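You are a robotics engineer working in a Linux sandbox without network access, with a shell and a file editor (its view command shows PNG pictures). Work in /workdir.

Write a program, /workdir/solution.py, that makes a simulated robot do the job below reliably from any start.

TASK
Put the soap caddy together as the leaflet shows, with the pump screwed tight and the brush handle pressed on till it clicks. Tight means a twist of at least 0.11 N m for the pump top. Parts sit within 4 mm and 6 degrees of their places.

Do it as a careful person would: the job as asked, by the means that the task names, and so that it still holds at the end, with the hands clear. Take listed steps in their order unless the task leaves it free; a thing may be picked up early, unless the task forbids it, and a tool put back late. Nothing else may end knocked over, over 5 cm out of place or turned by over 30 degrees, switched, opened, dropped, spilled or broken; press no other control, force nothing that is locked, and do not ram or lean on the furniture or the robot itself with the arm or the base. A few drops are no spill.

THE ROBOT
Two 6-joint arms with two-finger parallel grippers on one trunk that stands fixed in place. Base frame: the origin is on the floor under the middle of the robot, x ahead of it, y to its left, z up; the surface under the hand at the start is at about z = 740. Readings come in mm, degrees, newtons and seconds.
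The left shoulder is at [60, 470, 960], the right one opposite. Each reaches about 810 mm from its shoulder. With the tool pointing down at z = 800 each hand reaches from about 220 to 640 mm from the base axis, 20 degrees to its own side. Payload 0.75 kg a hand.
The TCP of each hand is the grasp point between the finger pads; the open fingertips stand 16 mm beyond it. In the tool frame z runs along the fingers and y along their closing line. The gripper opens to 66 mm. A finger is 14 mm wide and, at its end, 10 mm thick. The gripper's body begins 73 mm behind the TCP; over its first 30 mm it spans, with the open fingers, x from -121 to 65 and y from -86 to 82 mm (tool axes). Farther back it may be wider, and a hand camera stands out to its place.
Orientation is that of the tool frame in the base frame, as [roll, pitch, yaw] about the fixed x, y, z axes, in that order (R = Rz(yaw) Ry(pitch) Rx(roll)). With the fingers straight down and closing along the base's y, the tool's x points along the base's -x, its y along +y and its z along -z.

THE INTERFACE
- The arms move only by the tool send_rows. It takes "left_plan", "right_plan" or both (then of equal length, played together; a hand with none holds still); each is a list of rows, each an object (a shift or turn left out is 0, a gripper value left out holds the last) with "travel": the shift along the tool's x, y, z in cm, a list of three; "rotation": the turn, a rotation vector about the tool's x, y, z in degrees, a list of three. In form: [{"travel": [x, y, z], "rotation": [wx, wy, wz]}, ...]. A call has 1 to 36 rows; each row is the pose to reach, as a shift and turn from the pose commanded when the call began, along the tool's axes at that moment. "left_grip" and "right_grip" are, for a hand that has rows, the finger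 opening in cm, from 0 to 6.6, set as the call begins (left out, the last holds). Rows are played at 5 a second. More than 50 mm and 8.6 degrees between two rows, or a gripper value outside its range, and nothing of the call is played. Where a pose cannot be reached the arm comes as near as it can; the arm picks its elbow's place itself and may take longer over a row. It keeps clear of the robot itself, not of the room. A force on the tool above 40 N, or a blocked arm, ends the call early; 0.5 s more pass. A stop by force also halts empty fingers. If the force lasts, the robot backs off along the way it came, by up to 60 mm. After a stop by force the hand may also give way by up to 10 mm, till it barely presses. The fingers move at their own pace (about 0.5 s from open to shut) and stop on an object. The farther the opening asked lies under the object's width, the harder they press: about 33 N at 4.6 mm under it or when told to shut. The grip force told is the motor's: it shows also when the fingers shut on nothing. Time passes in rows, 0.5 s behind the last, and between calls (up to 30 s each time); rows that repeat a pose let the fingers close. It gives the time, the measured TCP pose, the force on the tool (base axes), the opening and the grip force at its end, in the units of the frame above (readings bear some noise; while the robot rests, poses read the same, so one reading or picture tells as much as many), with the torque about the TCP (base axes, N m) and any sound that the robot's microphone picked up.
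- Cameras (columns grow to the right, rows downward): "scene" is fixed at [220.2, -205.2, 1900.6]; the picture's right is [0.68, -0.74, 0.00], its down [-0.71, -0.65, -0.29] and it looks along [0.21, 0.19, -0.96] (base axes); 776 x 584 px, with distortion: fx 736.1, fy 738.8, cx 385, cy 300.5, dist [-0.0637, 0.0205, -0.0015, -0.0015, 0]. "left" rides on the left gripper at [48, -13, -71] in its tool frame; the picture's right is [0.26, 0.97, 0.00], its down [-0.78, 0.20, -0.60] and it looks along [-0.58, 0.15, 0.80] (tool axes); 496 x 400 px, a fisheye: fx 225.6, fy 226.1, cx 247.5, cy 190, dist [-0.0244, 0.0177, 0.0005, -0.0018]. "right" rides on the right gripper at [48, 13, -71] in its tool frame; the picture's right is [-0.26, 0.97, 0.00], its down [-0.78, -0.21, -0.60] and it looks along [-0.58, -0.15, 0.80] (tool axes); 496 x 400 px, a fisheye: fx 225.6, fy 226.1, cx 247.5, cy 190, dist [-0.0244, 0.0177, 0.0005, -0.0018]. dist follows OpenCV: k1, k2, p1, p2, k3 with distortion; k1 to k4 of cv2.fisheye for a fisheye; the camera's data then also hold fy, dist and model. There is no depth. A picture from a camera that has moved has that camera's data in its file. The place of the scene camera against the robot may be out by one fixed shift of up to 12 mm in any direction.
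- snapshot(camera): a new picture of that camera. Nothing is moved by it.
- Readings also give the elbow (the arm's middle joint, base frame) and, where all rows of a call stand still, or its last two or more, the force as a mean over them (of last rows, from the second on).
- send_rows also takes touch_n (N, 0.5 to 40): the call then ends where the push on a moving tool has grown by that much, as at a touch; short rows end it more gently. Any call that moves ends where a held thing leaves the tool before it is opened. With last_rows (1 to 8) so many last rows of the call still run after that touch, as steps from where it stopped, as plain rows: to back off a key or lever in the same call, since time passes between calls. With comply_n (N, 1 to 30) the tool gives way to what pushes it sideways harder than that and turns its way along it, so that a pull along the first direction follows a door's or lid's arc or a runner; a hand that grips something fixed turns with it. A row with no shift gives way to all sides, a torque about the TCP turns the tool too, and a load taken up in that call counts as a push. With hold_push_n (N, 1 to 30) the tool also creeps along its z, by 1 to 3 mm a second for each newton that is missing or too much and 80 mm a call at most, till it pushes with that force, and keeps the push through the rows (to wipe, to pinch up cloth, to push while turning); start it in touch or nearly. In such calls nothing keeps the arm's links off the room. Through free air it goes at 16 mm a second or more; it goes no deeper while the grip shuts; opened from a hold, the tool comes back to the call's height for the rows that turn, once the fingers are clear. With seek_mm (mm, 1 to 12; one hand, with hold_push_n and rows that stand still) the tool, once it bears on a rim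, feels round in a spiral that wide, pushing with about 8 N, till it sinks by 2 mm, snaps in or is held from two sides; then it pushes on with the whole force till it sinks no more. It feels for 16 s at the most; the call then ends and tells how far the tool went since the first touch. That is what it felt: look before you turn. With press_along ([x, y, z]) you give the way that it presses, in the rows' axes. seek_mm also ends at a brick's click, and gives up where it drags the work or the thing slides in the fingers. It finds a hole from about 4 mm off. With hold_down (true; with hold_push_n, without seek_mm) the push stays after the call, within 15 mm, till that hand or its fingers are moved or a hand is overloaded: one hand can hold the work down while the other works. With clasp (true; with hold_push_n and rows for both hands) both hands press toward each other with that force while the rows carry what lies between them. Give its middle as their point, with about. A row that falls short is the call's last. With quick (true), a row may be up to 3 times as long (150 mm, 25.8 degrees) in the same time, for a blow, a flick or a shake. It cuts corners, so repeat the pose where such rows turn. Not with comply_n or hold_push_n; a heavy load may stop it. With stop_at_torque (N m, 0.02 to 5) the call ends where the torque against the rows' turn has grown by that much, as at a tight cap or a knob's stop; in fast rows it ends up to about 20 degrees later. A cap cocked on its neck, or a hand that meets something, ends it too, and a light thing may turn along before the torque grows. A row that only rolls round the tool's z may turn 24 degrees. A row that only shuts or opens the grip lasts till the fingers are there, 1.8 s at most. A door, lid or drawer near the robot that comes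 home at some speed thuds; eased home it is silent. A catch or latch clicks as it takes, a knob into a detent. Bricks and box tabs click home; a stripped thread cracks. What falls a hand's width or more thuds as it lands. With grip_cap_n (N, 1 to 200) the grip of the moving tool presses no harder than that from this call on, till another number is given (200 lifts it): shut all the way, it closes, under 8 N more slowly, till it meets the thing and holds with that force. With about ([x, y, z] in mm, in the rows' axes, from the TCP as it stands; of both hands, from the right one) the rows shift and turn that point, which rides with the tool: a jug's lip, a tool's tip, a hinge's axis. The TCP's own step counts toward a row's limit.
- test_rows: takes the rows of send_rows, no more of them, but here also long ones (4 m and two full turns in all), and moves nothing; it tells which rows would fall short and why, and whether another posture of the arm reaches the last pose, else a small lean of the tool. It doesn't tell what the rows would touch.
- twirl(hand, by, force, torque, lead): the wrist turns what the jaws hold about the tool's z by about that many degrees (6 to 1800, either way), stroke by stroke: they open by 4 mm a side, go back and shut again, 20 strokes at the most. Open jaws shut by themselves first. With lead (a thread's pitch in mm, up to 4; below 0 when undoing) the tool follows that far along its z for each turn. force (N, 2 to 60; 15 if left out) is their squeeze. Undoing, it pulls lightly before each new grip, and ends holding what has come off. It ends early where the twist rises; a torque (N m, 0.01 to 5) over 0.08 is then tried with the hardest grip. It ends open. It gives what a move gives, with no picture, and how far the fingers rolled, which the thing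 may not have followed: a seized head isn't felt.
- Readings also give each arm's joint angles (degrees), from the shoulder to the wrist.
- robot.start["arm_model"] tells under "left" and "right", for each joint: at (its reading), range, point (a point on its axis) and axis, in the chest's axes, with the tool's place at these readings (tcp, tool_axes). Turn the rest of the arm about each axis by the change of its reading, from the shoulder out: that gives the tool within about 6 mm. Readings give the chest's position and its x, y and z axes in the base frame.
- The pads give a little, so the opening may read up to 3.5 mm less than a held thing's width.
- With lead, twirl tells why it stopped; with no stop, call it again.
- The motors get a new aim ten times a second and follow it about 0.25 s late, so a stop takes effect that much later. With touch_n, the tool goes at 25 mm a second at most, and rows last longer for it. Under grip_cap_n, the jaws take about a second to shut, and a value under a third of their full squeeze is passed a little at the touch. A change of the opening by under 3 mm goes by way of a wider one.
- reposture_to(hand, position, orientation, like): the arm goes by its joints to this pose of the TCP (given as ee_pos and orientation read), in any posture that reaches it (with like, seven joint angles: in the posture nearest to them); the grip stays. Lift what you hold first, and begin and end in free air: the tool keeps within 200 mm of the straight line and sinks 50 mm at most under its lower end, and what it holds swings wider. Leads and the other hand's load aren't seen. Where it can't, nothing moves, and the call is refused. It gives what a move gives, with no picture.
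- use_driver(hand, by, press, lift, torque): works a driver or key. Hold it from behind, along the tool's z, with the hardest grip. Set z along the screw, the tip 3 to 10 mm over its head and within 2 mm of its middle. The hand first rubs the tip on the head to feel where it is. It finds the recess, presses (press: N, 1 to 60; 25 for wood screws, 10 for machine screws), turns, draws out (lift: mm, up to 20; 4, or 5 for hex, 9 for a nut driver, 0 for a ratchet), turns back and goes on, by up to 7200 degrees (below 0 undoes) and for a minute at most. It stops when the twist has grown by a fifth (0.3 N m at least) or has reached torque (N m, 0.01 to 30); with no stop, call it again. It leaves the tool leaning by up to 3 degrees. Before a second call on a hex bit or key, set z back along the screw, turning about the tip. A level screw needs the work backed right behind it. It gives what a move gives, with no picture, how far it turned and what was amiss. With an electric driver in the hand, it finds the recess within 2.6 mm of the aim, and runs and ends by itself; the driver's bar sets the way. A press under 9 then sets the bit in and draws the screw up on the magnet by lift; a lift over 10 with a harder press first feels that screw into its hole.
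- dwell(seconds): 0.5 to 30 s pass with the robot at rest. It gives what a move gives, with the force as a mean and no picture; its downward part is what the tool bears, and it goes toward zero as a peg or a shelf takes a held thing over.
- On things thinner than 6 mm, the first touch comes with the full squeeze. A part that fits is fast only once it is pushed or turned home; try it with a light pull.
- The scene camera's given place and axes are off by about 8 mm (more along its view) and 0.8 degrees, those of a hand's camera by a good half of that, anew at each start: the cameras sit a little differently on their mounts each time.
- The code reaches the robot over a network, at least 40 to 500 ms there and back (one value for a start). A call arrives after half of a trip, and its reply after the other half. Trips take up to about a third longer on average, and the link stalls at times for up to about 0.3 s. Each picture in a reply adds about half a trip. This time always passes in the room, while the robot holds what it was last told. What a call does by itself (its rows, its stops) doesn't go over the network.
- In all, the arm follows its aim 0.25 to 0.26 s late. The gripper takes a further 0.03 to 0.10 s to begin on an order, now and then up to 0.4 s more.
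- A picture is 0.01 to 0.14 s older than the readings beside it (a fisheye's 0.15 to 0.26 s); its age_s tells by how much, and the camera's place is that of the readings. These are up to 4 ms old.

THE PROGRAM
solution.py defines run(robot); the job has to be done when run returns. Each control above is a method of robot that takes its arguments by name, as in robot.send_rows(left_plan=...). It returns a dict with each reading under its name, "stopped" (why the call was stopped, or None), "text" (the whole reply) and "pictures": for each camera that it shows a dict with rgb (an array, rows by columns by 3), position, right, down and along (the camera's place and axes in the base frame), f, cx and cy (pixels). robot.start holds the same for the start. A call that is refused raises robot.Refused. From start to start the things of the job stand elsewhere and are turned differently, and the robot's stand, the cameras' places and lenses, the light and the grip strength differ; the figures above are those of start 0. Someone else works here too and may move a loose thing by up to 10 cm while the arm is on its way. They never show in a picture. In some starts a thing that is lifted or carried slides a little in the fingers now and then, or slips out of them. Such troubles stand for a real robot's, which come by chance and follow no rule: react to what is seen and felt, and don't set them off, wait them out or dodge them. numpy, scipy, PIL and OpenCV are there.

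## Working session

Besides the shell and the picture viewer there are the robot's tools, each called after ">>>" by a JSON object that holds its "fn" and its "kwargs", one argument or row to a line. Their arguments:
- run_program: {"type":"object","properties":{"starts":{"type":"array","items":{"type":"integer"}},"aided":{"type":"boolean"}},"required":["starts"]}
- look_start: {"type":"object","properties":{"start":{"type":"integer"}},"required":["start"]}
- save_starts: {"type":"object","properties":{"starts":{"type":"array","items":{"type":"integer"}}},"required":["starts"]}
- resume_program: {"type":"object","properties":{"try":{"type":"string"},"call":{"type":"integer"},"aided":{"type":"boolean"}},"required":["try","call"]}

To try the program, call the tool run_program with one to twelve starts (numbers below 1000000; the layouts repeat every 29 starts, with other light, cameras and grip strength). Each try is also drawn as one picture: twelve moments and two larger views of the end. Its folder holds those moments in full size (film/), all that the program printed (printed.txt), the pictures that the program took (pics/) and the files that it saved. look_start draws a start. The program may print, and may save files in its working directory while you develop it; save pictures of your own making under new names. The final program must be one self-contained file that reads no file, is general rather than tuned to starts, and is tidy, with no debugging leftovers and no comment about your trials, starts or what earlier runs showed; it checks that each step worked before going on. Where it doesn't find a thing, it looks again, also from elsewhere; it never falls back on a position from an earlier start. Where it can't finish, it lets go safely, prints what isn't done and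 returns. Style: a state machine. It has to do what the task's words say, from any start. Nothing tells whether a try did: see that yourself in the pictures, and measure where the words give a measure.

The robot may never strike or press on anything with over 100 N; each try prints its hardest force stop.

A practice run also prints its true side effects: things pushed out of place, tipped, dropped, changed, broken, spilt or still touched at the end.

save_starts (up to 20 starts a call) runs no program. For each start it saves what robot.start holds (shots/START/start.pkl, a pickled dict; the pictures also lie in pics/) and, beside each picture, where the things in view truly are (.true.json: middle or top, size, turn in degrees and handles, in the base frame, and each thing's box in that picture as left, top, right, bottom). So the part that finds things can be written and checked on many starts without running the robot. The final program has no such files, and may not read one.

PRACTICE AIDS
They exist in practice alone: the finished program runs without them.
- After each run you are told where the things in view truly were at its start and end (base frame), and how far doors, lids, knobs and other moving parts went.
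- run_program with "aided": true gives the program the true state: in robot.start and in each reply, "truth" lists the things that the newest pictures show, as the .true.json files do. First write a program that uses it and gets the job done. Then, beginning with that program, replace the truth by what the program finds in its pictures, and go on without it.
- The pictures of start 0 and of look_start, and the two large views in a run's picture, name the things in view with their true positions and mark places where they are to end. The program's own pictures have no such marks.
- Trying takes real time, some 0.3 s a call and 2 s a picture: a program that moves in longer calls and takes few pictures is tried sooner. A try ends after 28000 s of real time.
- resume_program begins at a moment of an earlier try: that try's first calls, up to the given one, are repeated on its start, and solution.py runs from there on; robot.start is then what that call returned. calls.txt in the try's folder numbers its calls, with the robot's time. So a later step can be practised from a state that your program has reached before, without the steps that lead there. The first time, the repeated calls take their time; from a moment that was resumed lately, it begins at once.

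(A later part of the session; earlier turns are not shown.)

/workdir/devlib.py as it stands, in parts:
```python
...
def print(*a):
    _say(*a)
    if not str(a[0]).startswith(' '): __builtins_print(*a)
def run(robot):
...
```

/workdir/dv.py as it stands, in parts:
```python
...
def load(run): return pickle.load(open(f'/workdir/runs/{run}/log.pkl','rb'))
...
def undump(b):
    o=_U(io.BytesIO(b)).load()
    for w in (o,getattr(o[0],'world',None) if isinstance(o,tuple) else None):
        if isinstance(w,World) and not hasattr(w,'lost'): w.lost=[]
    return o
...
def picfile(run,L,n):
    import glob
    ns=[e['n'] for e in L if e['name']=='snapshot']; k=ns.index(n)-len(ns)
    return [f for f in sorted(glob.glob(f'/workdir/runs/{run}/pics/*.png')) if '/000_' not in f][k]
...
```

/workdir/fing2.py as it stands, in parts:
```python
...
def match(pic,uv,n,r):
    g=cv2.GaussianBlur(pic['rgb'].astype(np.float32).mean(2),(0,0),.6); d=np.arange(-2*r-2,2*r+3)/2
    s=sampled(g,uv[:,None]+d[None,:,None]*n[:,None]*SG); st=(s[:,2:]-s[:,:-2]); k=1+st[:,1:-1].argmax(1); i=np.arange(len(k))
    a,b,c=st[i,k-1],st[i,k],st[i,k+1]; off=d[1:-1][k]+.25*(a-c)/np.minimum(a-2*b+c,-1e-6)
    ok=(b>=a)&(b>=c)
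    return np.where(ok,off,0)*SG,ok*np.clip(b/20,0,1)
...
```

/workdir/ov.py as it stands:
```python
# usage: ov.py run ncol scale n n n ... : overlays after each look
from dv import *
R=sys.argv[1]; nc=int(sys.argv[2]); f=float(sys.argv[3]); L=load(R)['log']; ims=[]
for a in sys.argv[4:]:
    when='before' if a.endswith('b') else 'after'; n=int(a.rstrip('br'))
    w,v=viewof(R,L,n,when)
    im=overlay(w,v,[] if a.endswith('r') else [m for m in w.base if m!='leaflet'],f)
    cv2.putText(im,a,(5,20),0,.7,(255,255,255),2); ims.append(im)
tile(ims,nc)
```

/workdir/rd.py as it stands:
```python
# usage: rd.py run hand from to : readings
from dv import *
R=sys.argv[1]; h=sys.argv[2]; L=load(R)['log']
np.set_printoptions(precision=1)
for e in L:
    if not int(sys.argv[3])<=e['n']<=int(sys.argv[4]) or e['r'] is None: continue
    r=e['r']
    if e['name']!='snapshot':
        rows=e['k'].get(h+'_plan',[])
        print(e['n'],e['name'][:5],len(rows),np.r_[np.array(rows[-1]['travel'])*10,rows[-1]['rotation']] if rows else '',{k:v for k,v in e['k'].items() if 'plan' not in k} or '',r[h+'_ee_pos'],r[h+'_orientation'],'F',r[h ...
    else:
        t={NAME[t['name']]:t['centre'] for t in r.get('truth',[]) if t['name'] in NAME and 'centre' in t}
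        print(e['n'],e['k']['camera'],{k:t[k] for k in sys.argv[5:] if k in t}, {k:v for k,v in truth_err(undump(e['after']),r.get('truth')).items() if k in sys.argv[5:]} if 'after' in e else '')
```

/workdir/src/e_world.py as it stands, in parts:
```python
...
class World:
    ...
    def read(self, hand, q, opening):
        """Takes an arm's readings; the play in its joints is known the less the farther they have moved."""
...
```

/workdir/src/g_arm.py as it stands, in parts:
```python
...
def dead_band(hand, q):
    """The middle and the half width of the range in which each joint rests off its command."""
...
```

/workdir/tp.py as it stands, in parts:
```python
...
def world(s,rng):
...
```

```bash
cd /workdir; grep -v '^    arrive' runs/030_start7/trace.txt | grep -v '^   look' | cut -c1-170 | sed 's/np.float64//g' | awk '!/ (lift|carry|watch|release|check|choose|grip|press|insert) /' | head -120
```

```text
0 survey None t=0 real=0
3 calibrate None t=8 real=66
18 approach grid t=85 real=129 left cost 1.8 z [-0.3  0.  -1. ] at [ 4.5  0.  18. ] w 57.8 to dish False
The grid has moved.
25 approach grid t=102 real=163 left cost 10.5 z [-0.3  0.  -1. ] at [64.5  0.  18. ] w 57.8 to None False
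  width 56.9 of 57.8 [ 0.1 -0.7  1.1 -0.1  0.2 -0.1]
  slid [-0.2 -0.2  1.  -0.8  0.3  0.2] sunk 10.042717323096241 9.035473410973566
  placed grid [-104.9  148.    -8.8   -0.6   -0.1    9.5]
47 approach grid t=154 real=227 left cost 1.1 z [ 0.  0. -1.] at [ 0.   0.  17.7] w 57.8 to dish False
  width 56.8 of 57.8 [-0.6  1.1 -0.3 -0.3 -0.3  0. ]
  slid [ 0.4  0.  -0.5  0.1 -0.3  0. ] sunk 6.356015415006658 6.800000000000001
  hover [ 0.5  2.1 21.2  0.4 -0.3  0.2] [0.4 0.3 0.2 0.3 0.1 0.2]
  settled [-0.3  0.2 19.6 -0.2  0.1 -0.2]
  entered [-0.9  0.3 10.7 -0.1  0.1  0.1]
  pressed [-0.4  0.5  1.2  0.7  0.  -0.2] [-1.3, 3.1, 1.0] 0
  placed grid [-1.4 -1.2  0.8  1.5  0.8 -0.2]
82 approach frame t=232 real=352 left cost 0.7 z [-0.3  0.  -1. ] at [ 1.2  0.  46.3] w 57.8 to dish False
  width 57.4 of 57.8 [-3.4  1.6 -2.6 -0.7 -0.4  0.1]
  slid [ 2.2  0.7 -3.7  0.7 -0.4 -0. ] sunk 32.385368130146055 35.95602601212765
  hover [-0.5 -0.3 13.7 -0.2 -0.  -0.1] [0.4 0.3 0.2 0.2 0.1 0.2]
  settled [ 0.2 -0.  13.2 -0.1 -0.2  0.1]
  entered [-0.4 -0.   0.8 -0.1  0.1 -0.1]
  pressed [-0.3 -0.5  0.8 -0.3  0.3  0.2] [-1.9, 2.0, 1.2] 0
  placed frame [ 0.4  0.1 -0.2  0.3  0.1  0.3]
118 approach partition 1 t=306 real=485 right cost 8.8 z [ 0.   0.9 -0.5] at [  0.  -24.4  41.2] w 5 to None True
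  width 4.1 of 5 [-0.5  0.6  1.3 -0.1  0.1 -0.2]
  slid [ 0.2 -0.1 -0.2  0.6 -0.2 -0.2] sunk 27.57331700966671 27.133943204894997
132 approach partition 1 t=353 real=535 left cost 0.8 z [ 0.  -0.3 -0.9] at [ 0.   2.9 70. ] w 5 to frame False
  width 3.8 of 5 [ 0.1 -0.  -0.7 -0.2 -0.2 -0.3]
  slid [ 0.1 -1.8 -2.1 -1.  -0.4 -0.3] sunk 23.18409945169772 26.834956616928167
  hover [ 0.4 -2.6 65.1 -0.3  0.4  0. ] [0.4 0.5 0.5 0.4 0.2 0.3]
  settled [ 0.   0.4 62.5  0.1 -0.  -0.1]
  entered [-0.5 -0.3 52.8 -0.1  0.2 -0.2]
  pressed [-0.4 -0.  -0.6  0.1  0.1 -0.2] [-2.1, 0.9, 0.9] 0
  placed partition 1 [ 0.1 -0.1  0.3 -0.   0.2 -0.3]
167 approach partition 2 t=443 real=702 right cost 4.1 z [ 0.   0.8 -0.6] at [ 0.  -6.5 67.5] w 5 to frame False
  width 4.2 of 5 [ 0.7 -0.1 -0.1  0.   0.3  0.1]
  slid [ 0.1  0.1 -0.4 -0.9  0.  -0.3] sunk 34.28063255148099 35.24758461577241
  hover [ 0.9  0.5 63.5  0.3 -0.2  0.1] [0.3 0.3 0.2 0.2 0.2 0.2]
  settled [ 0.4 -0.4 63.8  0.2  0.1  0. ]
  entered [ 0.4 -0.7 51.1 -0.1 -0.5  0.2]
  pressed [ 0.1 -0.5  0.  -0.4 -0.5 -0.2] [-1.1, -3.0, 2.9] 0
  placed partition 2 [-0.   0.7  0.2  0.1  0.   0.1]
203 approach bottle t=535 real=860 left cost 0.9 z [ 0.2 -0.3 -0.9] at [-1.5  2.5 81. ] w 48.6 to frame False
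  width 48.2 of 48.6 [-0.3 -0.6  0.5  0.  -0.3 -0.2]
  slid [ 0.5 -1.   1.4 -0.6 -0.2 -0.2] sunk 25.90494865082765 24.73644052601614
  hover [ 1.1  0.1 77.6 -0.1  0.2 -0. ] [0.3 0.3 0.3 0.2 0.2 1.6]
  settled [-0.1 -0.1 75.6 -0.1 -0.   0. ]
  entered [ 0.3 -0.  68.  -0.1 -0.1  0. ]
  pressed [0.1 1.7 0.4 0.3 0.4 0. ] [1.4, 0.3, 5.5] 0
  placed bottle [ 0.5  1.4  0.5 -0.1  0.2 -0. ]
238 approach pump t=632 real=1014 right cost 1.2 z [ 1.   0.3 -0.2] at [-6.2 -1.7 67.1] w 29.5 to bottle False
  width 28.8 of 29.5 [-1.4 -0.3  3.   0.1  0.1  0.2]
  slid [ 0.3 -0.6 -0.8 -0.1 -1.8 -0.5] sunk 25.95914233952173 23.987766098783695
   adopt pump [(0.58)] [0. 0. 0. 0. 0. 0.]
   adopt pump [(0.59), (0.91), (0.91), (0.58), (0.64), (0.6), (0.63)] [-20.6  -5.2   6.8  -4.2  22.1
  hover [  0.4 -18.1  75.3 -21.7   1.1   0.7] [0.5 1.  0.3 1.2 0.4 3.1]
  settled [-0.5  0.1 64.9 -0.2  0.1 -0. ]
  entered [-0.6 -0.3 56.2 -0.1 -0.   0. ]
  hover [ 4.5  1.5 17.1  0.9 -0.9 -0. ] [0.5 0.3 0.2 0.3 0.3 3.1]
  settled [ 4.7  1.5 16.   0.8 -1.4 -0. ]
  entered [ 7.8  4.  14.8  1.7 -4.3 -0.1]
  hover [ 3.7 -0.5 13.1  0.1 -1.5 -0. ] [0.7 0.5 0.5 0.4 0.5 3.1]
  settled [ 4.2  2.  14.3  0.6 -1.5 -0. ]
  entered [ 6.4  4.  13.6  1.3 -3.5 -0.1]
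  hover [ 6.2  1.9 16.7 -0.3 -0.8  0. ] [0.8 0.7 0.5 0.5 0.5 3.1]
  settled [ 6.6  2.5 17.2  0.8 -2.4 -0. ]
  entered [ 8.2  4.4 16.6  1.4 -4.6 -0.1]
  hover [ 6.3  1.3 18.  -1.6 -0.7  0. ] [0.6 0.7 0.3 0.5 0.4 3.1]
  settled [ 7.8  3.3 20.6  1.  -3.  -0. ]
  entered [10.   5.1 20.7  1.5 -4.7 -0.1]
In insert: the pump doesn't go in
294 recover pump t=780 real=1248
  placed pump [  93.3 -329.9  -38.5  -94.4   72.9   93.4]
307 approach pump t=815 real=1316 left cost 1.8 z [ 0.9  0.  -0.3] at [-6.1  0.  68.2] w 29.5 to bottle False
In approach: the left arm has no clear way
310 recover pump t=833 real=1328
314 approach pump t=839 real=1336 left cost 1.8 z [ 0.9  0.2 -0.3] at [-5.9 -1.6 68.2] w 29.5 to bottle False
  width 27.8 of 29.5 [-3.8 -0.8  1.5 -0.1 -0.3 -0.1]
  slid [ 5.3  0.4  3.8  0.1 -4.  -0.5] sunk 25.852934598723508 24.933913891644988
   adopt pump [(0.57)] [0. 0. 0. 0. 0. 0.]
   adopt pump [(0.59), (0.52), (0.57), (0.56), (0.57), (0.62), (0.59)] [ 19.8   8.6  23.4   9.4 -26.
   adopt pump [(0.5)] [0. 0. 0. 0. 0. 0.]
   adopt pump [(0.5), (0.49), (0.56), (0.42), (0.47), (0.53), (0.44)] [0. 0. 0. 0. 0. 0.]
In insert: the pump isn't where it should be
334 recover pump t=902 real=1426
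339 seek pump t=921 real=1450
   adopt pump [(0.92), (0.94), (0.92), (0.94), (0.94), (0.95)] [-3.2  0.6 -0.4  1.   1.7 33.3]
347 approach pump t=949 real=1497 left cost 2.2 z [ 1.  -0.3 -0. ] at [-6.3  1.7 66. ] w 29.5 to bottle False
  width 28.8 of 29.5 [-0.7 -0.9  0.1 -0.  -0.2 -0.1]
  slid [-2.4  2.5  0.3  1.9  1.4 -1.7] sunk 23.677628474595192 22.616607111162025
  hover [-0.9 -0.9 65.  -0.   0.  -0. ] [0.5 0.3 0.3 0.3 0.3 3.1]
  settled [ 0.1  0.4 65.5  0.1 -0.  -0. ]
  entered [-0.8  0.1 55.5 -0.1 -0.1  0. ]
  hover [ 0.5  0.7 12.3 -0.1 -0.8  0. ] [0.5 0.3 0.2 0.2 0.3 3.1]
  settled [-0.7  0.3  8.9 -0.1  0.1 -0. ]
  entered [ 0.2  0.6  0.5 -0.2  0.  -0. ]
  pressed [ 0.  -0.1 -0.  -0.9  0.1 -0. ] [0.8, 1.0, 6.9] 0
  placed pump [-0.4 -0.9 -0.6 -1.   0.5 -0. ]
387 wind pump t=1049 real=1630
390 stroke pump t=1066 real=1644
  twists [0.02, 0.03, 0.07] [0.8, -0.3, -2.8] [-0.2 -0.5 46.6 -0.4  0.2 85.3]
399 stroke pump t=1084 real=1667
  twists [0.03, 0.03, 0.01] [0.7, -0.5, -2.5] [ -0.1   0.2  45.1  -0.2  -0.2 -91.5]
408 stroke pump t=1105 real=1695
  twists [0.04, 0.01, 0.07] [0.8, -0.5, -3.2] [-0.2  0.8 43.6 -0.2  0.3 86.3]
417 stroke pump t=1128 real=1722
  twists [0.07, 0.05, -0.01] [0.3, -0.9, -2.3] [ -0.1   0.7  41.9  -0.3  -0.1 -91.2]
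426 stroke pump t=1149 real=1753
  twists [0.02, 0.06, 0.02] [1.2, -0.9, -2.3] [-0.1  1.1 41.  -0.   0.3 86.3]
436 stroke pump t=1174 real=1780
  twists [0.03, 0.06, 0.15] [0.5, -1.1, -0.9] [ -0.    0.9  39.   -0.3   0.1 -90.7]
445 stroke pump t=1196 real=1812
  twists [0.13, 0.18, 0.14] [0.3, -1.1, -2.3] [-0.1  0.8 38.9 -0.1  0.4 88.9]
454 stroke pump t=1219 real=1840
  twists [0.15, 0.16, 0.2] [0.7, -0.4, -2.2] [  0.    0.7  38.8  -0.4   0.2 -87.8]
463 face pump t=1241 real=1871
  face 331.79048702478286 [-1.  -1.9 -0. ]
  face 145.079476406589 [ 0.3  2.5 -0. ]
  face -0.5310060100512288 [-1.4  1.7 -0. ]
```

```bash
cd /workdir; awk '/face -0.53/{f=1} f' runs/030_start7/trace.txt | cut -c1-170 | sed 's/np.float64//g' | head -40; echo; grep -v '^    arrive' runs/030_start22/trace.txt | grep -v '^   look' | cut -c1-170 | sed 's/np.float64//g' | awk '!/ (lift|carry|watch|release|check|choose|grip|press|insert|stroke) /' | awk '/approach pump/{f=1} f' | head -75
```

```text
  face -0.5310060100512288 [-1.4  1.7 -0. ]
   look 484 left 1.7s pump 0.88/2 frame 0.96/1 dish 0.93/13 rail 0.99/4 p2 0.96/2 p1 0.98/6 grid 0.88/12 head 0.88/0
  face 0.2395988294315572 [ 0.1  0.4 -0. ]
484 choose pump t=1300 real=1941
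485 approach head t=1300 real=1951 right cost 2.2 z [ 0.  0. -1.] at [ 0.  0. 48.] w 9.2 to frame False
   look 487 right 0.8s head 0.95/0 dish 0.94/3 stand 0.97/1
   look 489 right 0.7s head 0.96/1 dish 0.88/1 frame 0.77/2 handle 0.95/5
   look 491 right 0.7s head 0.93/0 dish 0.89/2 frame 0.98/0
491 grip head t=1321 real=1971
    arrive [-11.7   3.4  -5.2] [ 9.4  3.6  4.6  7.2  4.9 23.7]
    arrive [-11.3   3.9  -5.2] [ 9.9  4.7  2.4  6.2  5.9 25.7]
    arrive [-12.6   5.2  -4.9] [11.6  4.3  2.6  7.4  5.9 26.9]
  width 0.0 of 9.2 [-2.7  9.2 -9.3 -0.5 -0.8  2. ]
In grip: the fingers missed the head
496 recover head t=1333 real=1985
499 choose head t=1338 real=1990
500 approach head t=1338 real=1999 right cost 2.2 z [ 0.  0. -1.] at [ 0.  0. 48.] w 9.2 to frame False
   look 502 right 1.1s head 0.27/0 dish 0.94/5 frame 0.93/8 stand 0.96/7 p2 0.98/5
The head has moved.
502 choose head t=1348 real=2010
503 approach head t=1348 real=2020 right cost 2.2 z [ 0.  0. -1.] at [ 0.  0. 48.] w 9.2 to frame False
   look 505 right 1.0s head 0.99/0 dish 0.95/1 stand 0.94/1 frame 0.78/1 pump 0.87/6
   look 507 right 0.7s head 0.97/0 stand 0.92/1 dish 0.91/0
   look 509 right 0.6s head 0.95/0 stand 0.88/0 dish 0.93/1
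509 grip head t=1368 real=2037
    arrive [-6.1  8.5  0.6] [ 9.4  0.5 -2.3  5.8 -1.8 23.3]
    arrive [-6.9  7.4  0.6] [ 8.8 -3.1  4.8  7.  -6.9 21.5]
    arrive [-7.3  7.9  1.5] [10.  -3.6  3.6  5.4 -5.  23.8]
  width 0.0 of 9.2 [-8.   4.1 -9.2  0.2 -1.2  1.9]
In grip: the fingers missed the head
514 recover head t=1380 real=2046
517 choose head t=1385 real=2050
518 approach head t=1385 real=2057 right cost 2.3 z [ 0.  0. -1.] at [ 0.  0. 48.] w 9.2 to frame False
   look 520 right 0.7s head 0.99/16 dish 0.84/9 frame 0.67/5 stand 0.91/9 p2 0.71/5
   look 522 right 0.6s head 0.93/1 dish 0.78/2 frame 0.61/3 stand 0.98/2 p2 0.52/5
   look 524 right 0.6s head 0.96/1 dish 0.80/1 frame 0.50/2 stand 0.91/0
524 grip head t=1401 real=2072
    arrive [-7.4  7.9  0.5] [ 9.6  0.2 -1.3  6.8 -0.1 22.2]
    arrive [-7.4  7.7 -1.6] [ 9.1  2.1 -0.6  7.8 -2.5 27. ]
    arrive [-7.2  7.4 -1.2] [ 8.7  1.8 -0.9  7.7 -1.6 23.9]

18 approach pump t=82 real=143 right cost 2.4 z [ 1.  -0.   0.2] at [-6.4  0.  64.9] w 29.5 to None False
  width 28.5 of 29.5 [-0.4 -2.6  1.7  0.4 -0.2  0.4]
  slid [-1.3 -0.1 -0.8 -0.  -0.3 -0.7] sunk 25.059562370122208 23.245085901527066
  placed pump [139.2 232.6 -36.9  60.4 -95.3  79.8]
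40 approach grid t=133 real=209 left cost 3.3 z [ 0.4  0.  -0.9] at [-6.7  0.  17.7] w 57.8 to dish False
  width 57.0 of 57.8 [ 0.2 -0.6  1.1 -0.   0.1  0.1]
  slid [-0.6  0.2  0.3 -0.3  0.   0.1] sunk 11.18640257946711 10.506764247113313
  hover [ 0.5  1.6 21.8  0.5 -0.2  0.1] [0.3 0.2 0.3 0.4 0.1 0.2]
  settled [-0.1 -0.5 20.2 -0.1 -0.2  0.1]
  entered [ 0.4 -0.1 10.5 -0.  -0.1 -0. ]
  pressed [ 2.2 -0.1  4.3  0.1 -0.6 -0.1] [-0.2, 1.6, 11.1] 0
  pressed [ 2.6  0.   3.6  0.2 -0.2 -0.1] [-0.9, 0.3, 16.8] 0
  placed grid [ 1.3 -0.   4.7 -0.6 -0.2 -0.2]
78 approach grid t=212 real=340 right cost 0.6 z [ 0.  0. -1.] at [ 0.   0.  17.7] w 57.8 to dish False
  width 56.7 of 57.8 [-0.6  0.1 -0.3 -0.1 -0.1 -0. ]
  slid [-0.4  0.1 -1.8  0.4  0.8 -0.2] sunk 5.36132378645971 6.800000000000001
  hover [ 1.4  0.5 19.8  0.1 -0.2 -0.1] [0.3 0.3 0.2 0.2 0.1 0.2]
  settled [-0.7  0.1 19.3 -0.1  0.   0.3]
  entered [ 0.1 -0.8 10.9 -0.2 -0.2  0.1]
  pressed [-0.6 -0.7 -0.6  0.7  0.1  0.1] [2.3, 3.4, 2.3] 0
  placed grid [-1.1 -0.8 -0.6  0.4  0.2  0.2]
115 approach frame t=300 real=495 left cost 0.6 z [ 0.  0. -1.] at [ 0.   0.  46.5] w 57.8 to dish False
  width 57.4 of 57.8 [-0.9 -0.7  0.6 -0.  -0.   0.2]
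  slid [-1.3  0.2  0.4  0.4 -0.1  0.2] sunk 30.549708080390353 30.0
  hover [-0.4  1.3 13.7 -0.  -0.1  0.3] [0.3 0.3 0.2 0.2 0.1 0.2]
  settled [-0.2 -0.4 10.6  0.1  0.1  0.1]
  entered [ 1.7  0.9  8.3  0.2 -0.3 -0.1]
  hover [ 1.   0.6 15.1  0.1 -0.2  0.1] [0.3 0.3 0.2 0.2 0.1 0.2]
  settled [ 0.  -0.3 12.   0.1  0.1  0.1]
  entered [ 0.2  0.1  3.4  0.1 -0.  -0.2]
  pressed [0.7 0.5 0.7 0.1 0.1 0.1] [-1.3, 3.6, 0.7] 0
  placed frame [ 0.7  0.3  0.5 -0.3  0.   0.1]
158 approach partition 1 t=391 real=651 right cost 0.2 z [ 0.  0. -1.] at [ 0.   0.  60.5] w 5 to frame False
  width 4.1 of 5 [-0.7  0.  -1.8 -0.1 -0.1 -0. ]
  slid [-0.4 -0.9 -3.  -1.   0.4  0.2] sunk 27.304214523860622 30.0
  hover [ 0.3 -0.5 63.6  0.  -0.1 -0.3] [0.3 0.3 0.3 0.2 0.2 0.3]
  settled [ 0.3 -0.5 63.6  0.  -0.1 -0.3]
  entered [-0.4  0.  55.6  0.2  0.1  0.1]
  pressed [-0.2  0.5  0.9  0.4  0.   0.2] [0.8, 0.5, 1.6] 0
  placed partition 1 [-0.6  0.9  0.8  0.5  0.3  0.1]
192 approach partition 2 t=465 real=778 right cost 0.2 z [ 0.  0. -1.] at [ 0.   0.  60.5] w 5 to frame False
  width 3.9 of 5 [-0.6  0.3 -2.8 -0.2 -0.3  0.1]
  slid [-0.1 -1.1 -3.5 -1.   0.1  0.2] sunk 26.78669156076318 30.0
  hover [-0.2 -0.4 65.4 -0.1 -0.2 -0.2] [0.3 0.3 0.3 0.2 0.2 0.3]
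  settled [-0.5 -0.2 63.8  0.2 -0.  -0.2]
  entered [-0.3 -0.1 53.8 -0.  -0.1 -0. ]
  pressed [-0.2  0.4  0.5  0.4 -0.  -0.3] [0.3, 0.8, 7.3] 0
  placed partition 2 [-0.2  0.3  0.4 -0.1  0.1 -0.7]
225 approach bottle t=525 real=891 right cost 0.5 z [ 0.1  0.1 -1. ] at [-1.  -1.  81.4] w 48.6 to frame False
  width 47.7 of 48.6 [-1.  -0.6  0.   0.1 -0.2 -0. ]
  slid [-0.6 -0.3 -1.2  0.3 -0.1 -0. ] sunk 23.633475089154857 24.58085843225284
  hover [ 0.4  0.7 78.5  0.2  0.1 -0. ] [0.4 0.3 0.2 0.2 0.2 1.6]
  settled [ 0.7 -0.3 76.4 -0.  -0.1  0. ]
  entered [-0.4 -0.8 68.3 -0.1  0.1 -0. ]
  pressed [-1.5  1.   0.5  0.2  0.1 -0. ] [0.4, 1.8, 4.4] 0
  placed bottle [-2.8  0.7  0.4 -0.   1.   0. ]
259 approach pump t=594 real=1013 right cost 2.2 z [ 1.  -0.3 -0.2] at [-6.2  1.7 67.1] w 29.5 to bottle False
  width 28.9 of 29.5 [-0.8  0.6  3.6 -0.2 -0.1  0.1]
  slid [-0.7  1.4  0.8  0.5 -2.2  1.3] sunk 27.842110355543177 23.98776609878369
  hover [-0.3  0.7 67.7 -0.  -0.4  0. ] [0.4 0.4 0.3 0.3 0.3 3. ]
  settled [-0.6  0.1 66.   0.2 -0.1 -0. ]
  entered [-0.2  0.  56.2  0.  -0.1  0. ]
  hover [-0.3  0.5  9.4 -0.3 -0.2  0. ] [0.4 0.3 0.3 0.3 0.3 3. ]
  settled [-0.3 -0.1  8.3 -0.1  0.1 -0. ]
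  entered [0.5 0.3 0.6 0.  0.1 0. ]
  pressed [ 0.2  1.8  0.7  1.5  0.3 -0. ] [0.9, 0.0, 6.1] 0
  placed pump [-0.   3.1  1.1  2.9  0.1 -0. ]
297 wind pump t=676 real=1140
  twists [-0.01, -0.03, 0.03] [0.3, -0.9, -2.8] [ -0.1   1.6  46.7   0.7   0.5 -78.2]
  twists [0.02, 0.01, 0.02] [1.2, -1.8, -2.0] [ -0.3   1.5  45.5   0.6  -0.5 102.4]
  twists [0.02, 0.05, 0.01] [0.2, -1.2, -2.7] [ -0.5   1.4  44.    0.    0.6 -77.4]
  twists [0.03, 0.02, 0.03] [0.2, -0.8, -1.4] [ -0.5   1.4  42.8   0.5  -0.  102.8]
  twists [0.02, 0.0, 0.04] [0.6, -0.9, -2.4] [ -0.7   1.3  41.   -0.2   0.5 -77.2]
  twists [0.03, 0.04, 0.12] [1.1, -0.6, -1.6] [ -0.7   1.   39.5   0.4   0.3 104.3]
  twists [0.15, 0.1, 0.21] [0.7, -1.3, -2.6] [ -1.5   2.7  39.2  -0.3   0.6 -64.3]
```

```bash
cd /workdir; export OMP_NUM_THREADS=1; cat > tx.py <<'E'
# usage: tx.py run... : unusual reply texts
from dv import *
import re,collections
for R in sys.argv[1:]:
    L=load(R)['log']; C=collections.defaultdict(list)
    for e in L:
        if e['r'] is None: C['REFUSED '+e['err'][:150]].append(e['n']); continue
        for l in e['r']['text'].split('\n'):
            if not re.match(r'(left_|right_|time_s|chest|truth)',l) and e['name']!='snapshot': C[re.sub(r'\d+(\.\d+)?','#',l)[:260]].append(e['n'])
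    for k,v in C.items(): print(R,len(v),v[:8],k)
E
python tx.py 030_start7 030_start22; cat > cm.py <<'E'
# usage: cm.py run hand : measured minus commanded joints, by the job's checkpoints
from dv import *
import glob
np.set_printoptions(precision=1)
for f in sorted(glob.glob(f'runs/{sys.argv[1]}/ck/*'))[int(sys.argv[3]):int(sys.argv[4])]:
    j=undump(open(f,'rb').read())[0]; h=sys.argv[2]; q=j.world.q[h]
    print(f.split('/')[-1],q,q-j.rig.command[h]-dead_band(h,q)[0],j.rig.friction[h].x[:6])
E
python cm.py 030_start7 right 68 100
```

```text
030_start7 239 [1, 4, 6, 8, 10, 19, 21, 23] left joints allow a turn about the tool's z of: [#, -#]
030_start7 189 [2, 11, 13, 15, 17, 62, 96, 119] right joints allow a turn about the tool's z of: [#, -#]
030_start22 192 [1, 4, 6, 8, 10, 42, 44, 46] left joints allow a turn about the tool's z of: [#, -#]
030_start22 268 [2, 11, 13, 15, 17, 19, 21, 23] right joints allow a turn about the tool's z of: [#, -#]
030_start22 1 [444] heard: snap
238_approach.pkl [39.  56.9 41.  63.3 77.3 90.7] [-0.3 -0.1 -0.9 -0.2  0.4  0.1] [-0.1  0.3 -0.3 -0.1  0.3  0.1]
244_grip.pkl [ 44.1  36.9  90.1 -14.1  62.8 -52. ] [ 0.4 -0.6 -0.2 -0.1  0.3 -0. ] [ 0.1  0.2 -0.1 -0.3  0.   0.1]
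248_lift.pkl [ 42.8  40.6  91.1 -15.8  58.  -50.3] [ 0.2 -0.6 -0.3 -0.1  0.3  0.2] [-0.   0.2  0.1 -0.2 -0.   0.1]
250_carry.pkl [ 42.8  36.3  91.2 -14.6  61.9 -52.2] [-0.   0.9  0.1 -0.2 -0.4  0.2] [-0.   0.2  0.1 -0.1 -0.1  0.1]
252_watch.pkl [ 60.6  36.8  82.4  15.6 -16.4  -6.8] [-0.3 -0.8 -0.2 -0.8  0.5  0.5] [-0.1  0.2  0.1 -0.6  0.2  0.6]
253_insert.pkl [ 60.6  36.9  82.5  15.4 -16.6  -6.6] [-0.3 -0.6 -0.1 -1.   0.4  0.7] [-0.1  0.2  0.1 -0.6  0.2  0.6]
294_recover.pkl [ 64.6  62.   74.5  25.2 -65.  -18.5] [-1.5 -3.1 -1.  -1.2 -0.6 -7.4] [-0.9 -0.8 -0.6 -0.7 -0.4 -2.2]
296_carry.pkl [ 65.3  55.2  78.6  26.6 -60.7 -17.8] [-0.1  1.3 -0.6 -0.2 -0.1  0.1] [-0.9 -0.8 -0.6 -0.7 -0.4 -2.2]
296_choose.pkl [ 65.3  55.2  78.6  26.6 -60.7 -17.8] [-0.1  1.3 -0.6 -0.2 -0.1  0.1] [-0.9 -0.8 -0.6 -0.7 -0.4 -2.2]
297_insert.pkl [ 47.   25.7 108.9  22.2  42.2 -69. ] [ 0.  -0.5 -0.5  0.1  0.4  0. ] [-0.9 -0.8 -0.6 -0.7 -0.4 -2.2]
300_press.pkl [ 47.   30.4 109.1  23.6  36.8 -71.2] [ 0.  -1.2 -0.4 -0.3  1.1  0.3] [-0.9 -0.8 -0.6 -0.7 -0.4 -2.2]
301_release.pkl [ 46.9  30.3 109.3  24.3  36.4 -68.8] [-1.  -2.2 -0.6 -0.1 -0.3  0.2] [-0.9 -0.8 -0.6 -0.7 -0.4 -2.2]
305_check.pkl [ 47.2  23.5 110.4  23.   45.  -59.4] [ 0.3  0.9 -0.2 -0.1 -0.1  0.4] [-0.9 -0.8 -0.6 -0.7 -0.4 -2.2]
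306_choose.pkl [ 47.2  23.5 110.4  23.   45.  -59.4] [ 0.3  0.9 -0.2 -0.1 -0.1  0.4] [-0.9 -0.8 -0.6 -0.7 -0.4 -2.2]
307_approach.pkl [ 47.2  23.5 110.4  23.   45.  -59.4] [ 0.3  0.9 -0.2 -0.1 -0.1  0.4] [-0.9 -0.8 -0.6 -0.7 -0.4 -2.2]
310_recover.pkl [ -1.2 -20.2 127.5   6.4  75.3   3.6] [ 0.4  0.2 -0.1 -0.1  0.1  0.4] [-0.9 -0.8 -0.6 -0.7 -0.4 -2.2]
313_choose.pkl [ -1.1 -20.2 127.5   6.3  75.3   3.7] [ 0.5  0.1 -0.1 -0.2  0.1  0.5] [-0.9 -0.8 -0.6 -0.7 -0.4 -2.2]
314_approach.pkl [ -1.1 -20.2 127.5   6.3  75.3   3.7] [ 0.5  0.1 -0.1 -0.2  0.1  0.5] [-0.9 -0.8 -0.6 -0.7 -0.4 -2.2]
320_grip.pkl [ -1.2 -20.4 127.6   6.3  75.4   3.8] [ 0.5  0.  -0.  -0.2  0.2  0.6] [-0.9 -0.8 -0.6 -0.7 -0.4 -2.2]
323_lift.pkl [ -1.2 -20.4 127.6   6.3  75.4   3.7] [ 0.4 -0.  -0.  -0.2  0.2  0.5] [-0.9 -0.8 -0.6 -0.7 -0.4 -2.2]
325_carry.pkl [ -1.2 -20.4 127.6   6.3  75.4   3.7] [ 0.4 -0.  -0.  -0.2  0.3  0.5] [-0.9 -0.8 -0.6 -0.7 -0.4 -2.2]
326_watch.pkl [ -1.2 -20.5 127.6   6.3  75.4   3.7] [ 0.5 -0.1  0.  -0.3  0.2  0.5] [-0.9 -0.8 -0.6 -0.7 -0.4 -2.2]
327_insert.pkl [59.8 39.1 64.9  5.7 45.   4.8] [-0.3 -0.6 -0.   0.2  0.3 -0.1] [-0.9 -0.8 -0.6 -0.7 -0.4 -2.2]
334_recover.pkl [ -1.1 -20.2 127.7   6.2  75.5   3.3] [ 0.5  0.3  0.  -0.2 -0.5  0.4] [-0.9 -0.8 -0.6 -0.7 -0.4 -2.2]
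339_choose.pkl [ -1.3 -20.4 127.9   6.2  75.6   3.3] [ 0.3  0.2  0.2 -0.2 -0.3  0.3] [-0.9 -0.8 -0.6 -0.7 -0.4 -2.2]
339_seek.pkl [ -1.3 -20.4 127.9   6.2  75.6   3.3] [ 0.3  0.2  0.2 -0.2 -0.3  0.3] [-0.9 -0.8 -0.6 -0.7 -0.4 -2.2]
346_choose.pkl [ 84.2  57.2  43.8 -49.6  53.8 -25.7] [ 0.2 -0.9 -0.  -0.1  0.3 -0.1] [-0.9 -0.8 -0.6 -0.7 -0.4 -2.2]
347_approach.pkl [ 84.2  57.2  43.8 -49.6  53.8 -25.7] [ 0.2 -0.9 -0.  -0.1  0.3 -0.1] [-0.9 -0.8 -0.6 -0.7 -0.4 -2.2]
353_grip.pkl [ 84.2  57.5  43.9 -49.6  53.6 -25.7] [ 0.2 -0.6  0.1 -0.1  0.1 -0.1] [-0.9 -0.8 -0.6 -0.7 -0.4 -2.2]
357_lift.pkl [ 84.2  57.6  43.9 -49.7  53.6 -25.7] [ 0.2 -0.5  0.1 -0.2  0.1 -0.1] [-0.9 -0.8 -0.6 -0.7 -0.4 -2.2]
359_carry.pkl [ 84.2  57.6  44.  -49.7  53.6 -25.6] [ 0.2 -0.5  0.2 -0.2  0.  -0. ] [-0.9 -0.8 -0.6 -0.7 -0.4 -2.2]
360_watch.pkl [ 84.1  57.6  44.  -49.6  53.5 -25.7] [ 0.1 -0.5  0.2 -0.1 -0.  -0.1] [-0.9 -0.8 -0.6 -0.7 -0.4 -2.2]
```

```bash
cd /workdir; cut -c1-170 runs/030_start22/trace.txt | sed 's/np.float64//g' | awk '/approach rail/{f=1} f' | head -75
```

```text
455 approach rail t=1023 real=1618 left cost 7.7 z [ 0.  1. -0.] at [ 22.   -9.5 135.2] w 18 to None True
   look 457 left 0.3s rail 1.00/1 stand 0.93/0
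   look 459 left 0.4s rail 0.97/0 dish 0.60/0
   look 461 left 0.1s rail 1.00/1
461 grip rail t=1042 real=1633
    arrive [ 1.1  1.4 -0.9] [ 1.7 -1.2  4.7  2.2 -8.5 -0.1]
    arrive [ 0.3 -0.1 -0.5] [-0.8 -0.4  2.2  2.5 -4.4 -2.7]
  width 16.6 of 18 [-0.4  1.5  3.6 -0.   0.1  0.1]
465 lift rail t=1050 real=1639
   look 467 left 0.3s rail 0.98/2 dish 0.88/1
  slid [ 0.3 -2.3 -0.1 -0.4  0.1 -1.3] sunk 17.646521601047038 15.559508646656383
467 carry rail t=1051 real=1643
   look 470 left 1.2s rail 0.86/3 frame 0.75/3 dish 1.00/1 p2 0.95/1 pump 0.92/2
470 approach rail t=1077 real=1685 right cost 0.9 z [ 0.  -0.5 -0.9] at [-22.    4.8 143.4] w 18 to dish False
   look 472 right 0.8s rail 0.91/2 dish 0.95/4 frame 0.87/0 handle 0.77/1
   look 474 right 1.1s rail 0.91/0 dish 0.97/1 frame 0.82/0 handle 0.84/0 p2 0.95/2 p1 0.94/4
474 grip rail t=1088 real=1703
    arrive [0.9 0.3 0.1] [-0.2 -0.9  1.6  0.1 -3.7 -2.2]
  width 16.7 of 18 [ 0.3  0.1  0.8 -0.  -0.2 -0.1]
480 lift rail t=1099 real=1713
   look 481 right 1.0s rail 0.92/0 dish 0.97/0 frame 0.86/0 handle 0.81/0 p2 0.94/1 p1 0.90/3
  slid [ 0.6  0.8  0.2  0.3 -0.  -0.2] sunk 15.983790884504614 15.803328406604265
481 carry rail t=1099 real=1716
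483 watch rail t=1120 real=1746
485 insert rail t=1136 real=1771
   look 486 right 1.4s rail 0.94/0 dish 0.95/1 frame 0.86/1 stand 0.94/1 p1 0.89/2 handle 0.92/2 p2 0.99/1
   look 487 left 0.9s dish 0.79/3 rail 0.54/2 frame 0.95/7 stand 0.91/2
    arrive [ 1.1 -0.7  0.4] [-1.5 -1.2  1.4 -0.3 -1.   1.1]
   look 490 right 1.5s rail 0.94/0 dish 0.97/0 frame 0.89/1 stand 0.93/0 handle 0.90/0 p2 0.96/0
   look 491 left 1.2s dish 0.76/1 rail 0.46/2 frame 0.92/3 stand 0.95/0
  hover [ 0.9  1.1 30.9 -0.2  0.1 -0.1] [0.4 0.9 0.4 0.4 0.2 0.2]
    arrive [-0.1 -0.6 -1.1] [-1.8  0.9 -0.1  2.9 -0.5 -1.6]
  settled [ 0.6  0.  27.9 -0.3 -0.  -0.1]
  entered [-1.8  3.3 25.5  0.5  0.3  0.4]
    arrive [ 0.   0.2 -0.4] [-1.3  0.1  0.1  2.1 -1.6 -2.2]
   look 495 right 1.1s rail 0.94/1 dish 0.98/0 frame 0.90/1 stand 0.95/0 handle 0.90/0 p2 0.98/1
   look 496 left 0.9s dish 0.79/1 rail 0.50/1 frame 0.92/2 stand 0.96/0
  hover [ 0.7 -0.5 30.6 -0.4 -0.2  0. ] [0.4 0.8 0.4 0.4 0.2 0.2]
    arrive [-0.4 -0.   0.8] [-0.1  0.6 -3.3  2.4  3.6 -2.6]
  settled [ 0.1 -0.4 29.8 -0.1 -0.1 -0.1]
  entered [-0.8 -1.1 19.9 -0.2  0.   0.1]
499 press rail t=1161 real=1811
   look 501 right 1.1s rail 0.89/1 dish 0.93/0 frame 0.94/1 p2 0.98/0 stand 0.96/0 handle 0.85/0
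   look 502 left 1.3s dish 0.75/1 rail 0.52/1 frame 0.94/3 stand 0.95/0
  pressed [-2.2 16.  14.1  2.1  0.4  0.3] [0.9, 2.2, 11.2] 1
   look 504 right 0.9s rail 0.88/3 dish 0.93/1 frame 0.95/0 p2 1.00/0 stand 0.93/0 handle 0.87/1
   look 505 left 0.7s dish 0.78/0 rail 0.44/1 frame 0.95/3 stand 0.96/0
  pressed [-1.7 22.4 13.   2.8  0.3  0.3] [3.2, 2.2, 16.7] 1
In press: the rail doesn't go home
505 recover rail t=1168 real=1833
   look 507 right 1.7s rail 0.88/0 frame 0.89/1 dish 0.93/1 p1 0.90/3 p2 0.99/1 stand 0.94/0 handle 0.88/0
507 choose rail t=1173 real=1840
507 carry rail t=1173 real=1841
508 watch rail t=1177 real=1847
509 insert rail t=1182 real=1862
   look 510 right 1.7s rail 0.88/0 dish 0.90/0 frame 0.30/1 stand 0.96/0 handle 0.20/0 p1 0.27/0 p2 0.52/3
   look 511 left 0.9s dish 0.72/2 rail 0.52/2 frame 0.26/0 stand 0.93/4
    arrive [ 2.8 -2.   0.3] [-2.8 -0.9  1.4 -1.8 -0.4  0.6]
   look 514 right 1.4s rail 0.80/1 dish 0.94/1 frame 0.87/0 handle 0.42/0 stand 0.92/0 p2 0.95/1
   look 515 left 1.0s dish 0.79/2 rail 0.47/2 frame 0.92/4 stand 0.93/3
  hover [ 2.9  3.2 31.   0.1 -0.2 -0.1] [0.4 1.2 0.4 0.5 0.2 0.2]
    arrive [ 0.6 -0.2  0. ] [-0.5  0.1 -0.1 -0.2  0.1  0.8]
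  settled [ 0.2  0.6 29.   0.   0.  -0.1]
  entered [ 0.1 -0.4 19.4  0.  -0.  -0.2]
518 press rail t=1198 real=1898
   look 520 right 1.4s rail 0.89/3 dish 0.94/0 frame 0.93/0 p2 0.99/0 stand 0.94/0 handle 0.28/0
   look 521 left 1.2s dish 0.74/0 rail 0.56/3 frame 0.91/2 stand 0.96/0
  pressed [-2.7 14.3 14.8  2.   0.6 -0.1] [2.8, 2.3, 12.2] 1
   look 523 right 1.2s rail 0.88/1 dish 0.92/1 frame 0.94/0 p2 0.98/0 stand 0.94/0 handle 0.33/0
   look 524 left 0.9s dish 0.75/1 rail 0.47/1 frame 0.92/2 stand 0.97/0
  pressed [-1.7 18.1 13.9  2.6  0.2  0.1] [3.0, 3.5, 17.6] 1
In press: the rail doesn't go home
524 recover rail t=1206 real=1917
   look 526 right 1.6s rail 0.90/0 frame 0.91/1 dish 0.90/2 p1 0.87/2 p2 0.97/2 handle 0.54/1 stand 0.88/0
526 choose rail t=1211 real=1929
```

```bash
cd /workdir; export OMP_NUM_THREADS=1; python ov.py 030_start22 2 1.6 495 496 501 502; python rd.py 030_start22 right 486 505 rail dish | cut -c1-260
```

```text
486 right {'rail': [338.0, -16.0, 880.0], 'dish': [309.0, -14.0, 758.0]} {'dish': array([-4.1, -3. ,  0.6]), 'rail': array([ 2.2, -4.5,  1.1])}
487 left {'rail': [338.0, -16.0, 880.0], 'dish': [309.0, -14.0, 758.0]} {'dish': array([-3.5, -2.6,  0.5]), 'rail': array([ 2.7, -4.4,  1.1])}
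488 send_ 5 [ 1.5 10.4 24.5  0.5 -0.4  0.8]  [336.6, -37.8, 928.8] [-152.5, 3.2, -93.3] F [-0.5, 1.1, 1.6] q [ 66.7  25.4  84.  -28.5  60.9  -7.2] 16.7  
489 send_ 8 [ 0.1  3.4  3.8  0.1  0.  -0.1]  [336.9, -39.3, 924.3] [-152.2, 3.2, -93.5] F [0.7, 0.5, 1.2] q [ 66.7  25.5  84.8 -29.2  60.1  -6.3] 16.7  
490 right {'rail': [341.0, -14.0, 853.0], 'dish': [309.0, -14.0, 758.0]} {'dish': array([-3.6, -2.7,  0.5]), 'rail': array([ 2.8, -4.4,  0.6])}
491 left {'rail': [341.0, -15.0, 853.0], 'dish': [309.0, -14.0, 758.0]} {'dish': array([-3.5, -2.7,  0.5]), 'rail': array([ 2.8, -3.4,  0.6])}
492 send_ 8 [-0.4  1.7  1.1  0.2 -0.  -0. ]  [336.1, -38.8, 921.3] [-152.3, 3.1, -93.5] F [-0.9, -0.8, 0.3] q [ 66.8  25.8  84.9 -29.2  59.9  -6.1] 16.7  
493 send_ 4 [0.5 4.7 8.5 0.1 0.  0. ]  [337.9, -37.4, 918.7] [-151.5, 3.4, -93.0] F [-0.4, -0.2, 7.5] q [ 66.9  26.   85.4 -30.2  58.8  -5.5] 16.7  
494 send_ 8 [ -0.8  -5.6 -10.6  -0.   -0.1  -0.1]  [336.0, -38.3, 924.0] [-152.2, 3.2, -93.3] F [0.4, 0.1, 1.5] q [ 66.9  25.6  84.8 -29.1  60.   -6.4] 16.7  
495 right {'rail': [339.0, -14.0, 853.0], 'dish': [309.0, -14.0, 758.0]} {'dish': array([-3.5, -2.8,  0.5]), 'rail': array([ 3.6, -3.8,  0.2])}
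496 left {'rail': [339.0, -14.0, 853.0], 'dish': [309.0, -14.0, 758.0]} {'dish': array([-3.3, -2.8,  0.5]), 'rail': array([ 3.7, -3.8,  0.3])}
497 send_ 8 [ 0.1  0.9  1.8  0.2 -0.2  0.1]  [335.6, -38.0, 923.1] [-152.0, 3.3, -93.4] F [0.3, 1.1, 0.2] q [ 67.   25.6  85.  -29.5  59.8  -5.9] 16.7  
498 send_ 4 [1.6 3.6 9.6 0.  0.1 0.2]  [335.2, -37.6, 913.2] [-152.0, 3.4, -93.3] F [0.7, -0.1, 0.5] q [ 67.   26.3  85.9 -29.9  58.3  -5. ] 16.7  
499 send_ 5 [ 1.2  9.3 16.6  0.   0.1  0.1]  [345.1, -37.7, 907.2] [-150.2, 4.3, -93.1] F [1.0, 0.0, 13.4] q [ 66.4  26.9  86.9 -32.4  55.7  -3.2] 16.6  
500 send_ 7 [ 2.9 -6.4  1.8  0.6  0.3 -1.4]  [347.1, -38.1, 906.7] [-149.5, 4.2, -92.6] F [0.9, 2.2, 11.2] q [ 66.4  26.9  87.2 -33.3  55.2  -3.1] 16.6  
501 right {'rail': [344.0, -12.0, 838.0], 'dish': [309.0, -14.0, 758.0]} {'dish': array([-3.3, -2.9,  0.5]), 'rail': array([12.1, -4. , -1.3])}
502 left {'rail': [344.0, -12.0, 838.0], 'dish': [309.0, -14.0, 758.0]} {'dish': array([-3.4, -2.9,  0.5]), 'rail': array([12.1, -4. , -1.3])}
503 send_ 8 [ 5.4  6.4 11.  -0.1  1.2 -1.5]  [351.7, -38.6, 904.7] [-148.7, 4.0, -92.0] F [3.2, 2.2, 16.7] q [ 66.1  27.2  87.4 -34.4  54.5  -3.1] 16.6  
504 right {'rail': [346.0, -13.0, 837.0], 'dish': [309.0, -14.0, 758.0]} {'dish': array([-3.5, -2.7,  0.5]), 'rail': array([15.5, -3.6, -1.4])}
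505 left {'rail': [346.0, -13.0, 837.0], 'dish': [309.0, -14.0, 758.0]} {'dish': array([-3.4, -2.8,  0.5]), 'rail': array([15.6, -3.6, -1.4])}
```

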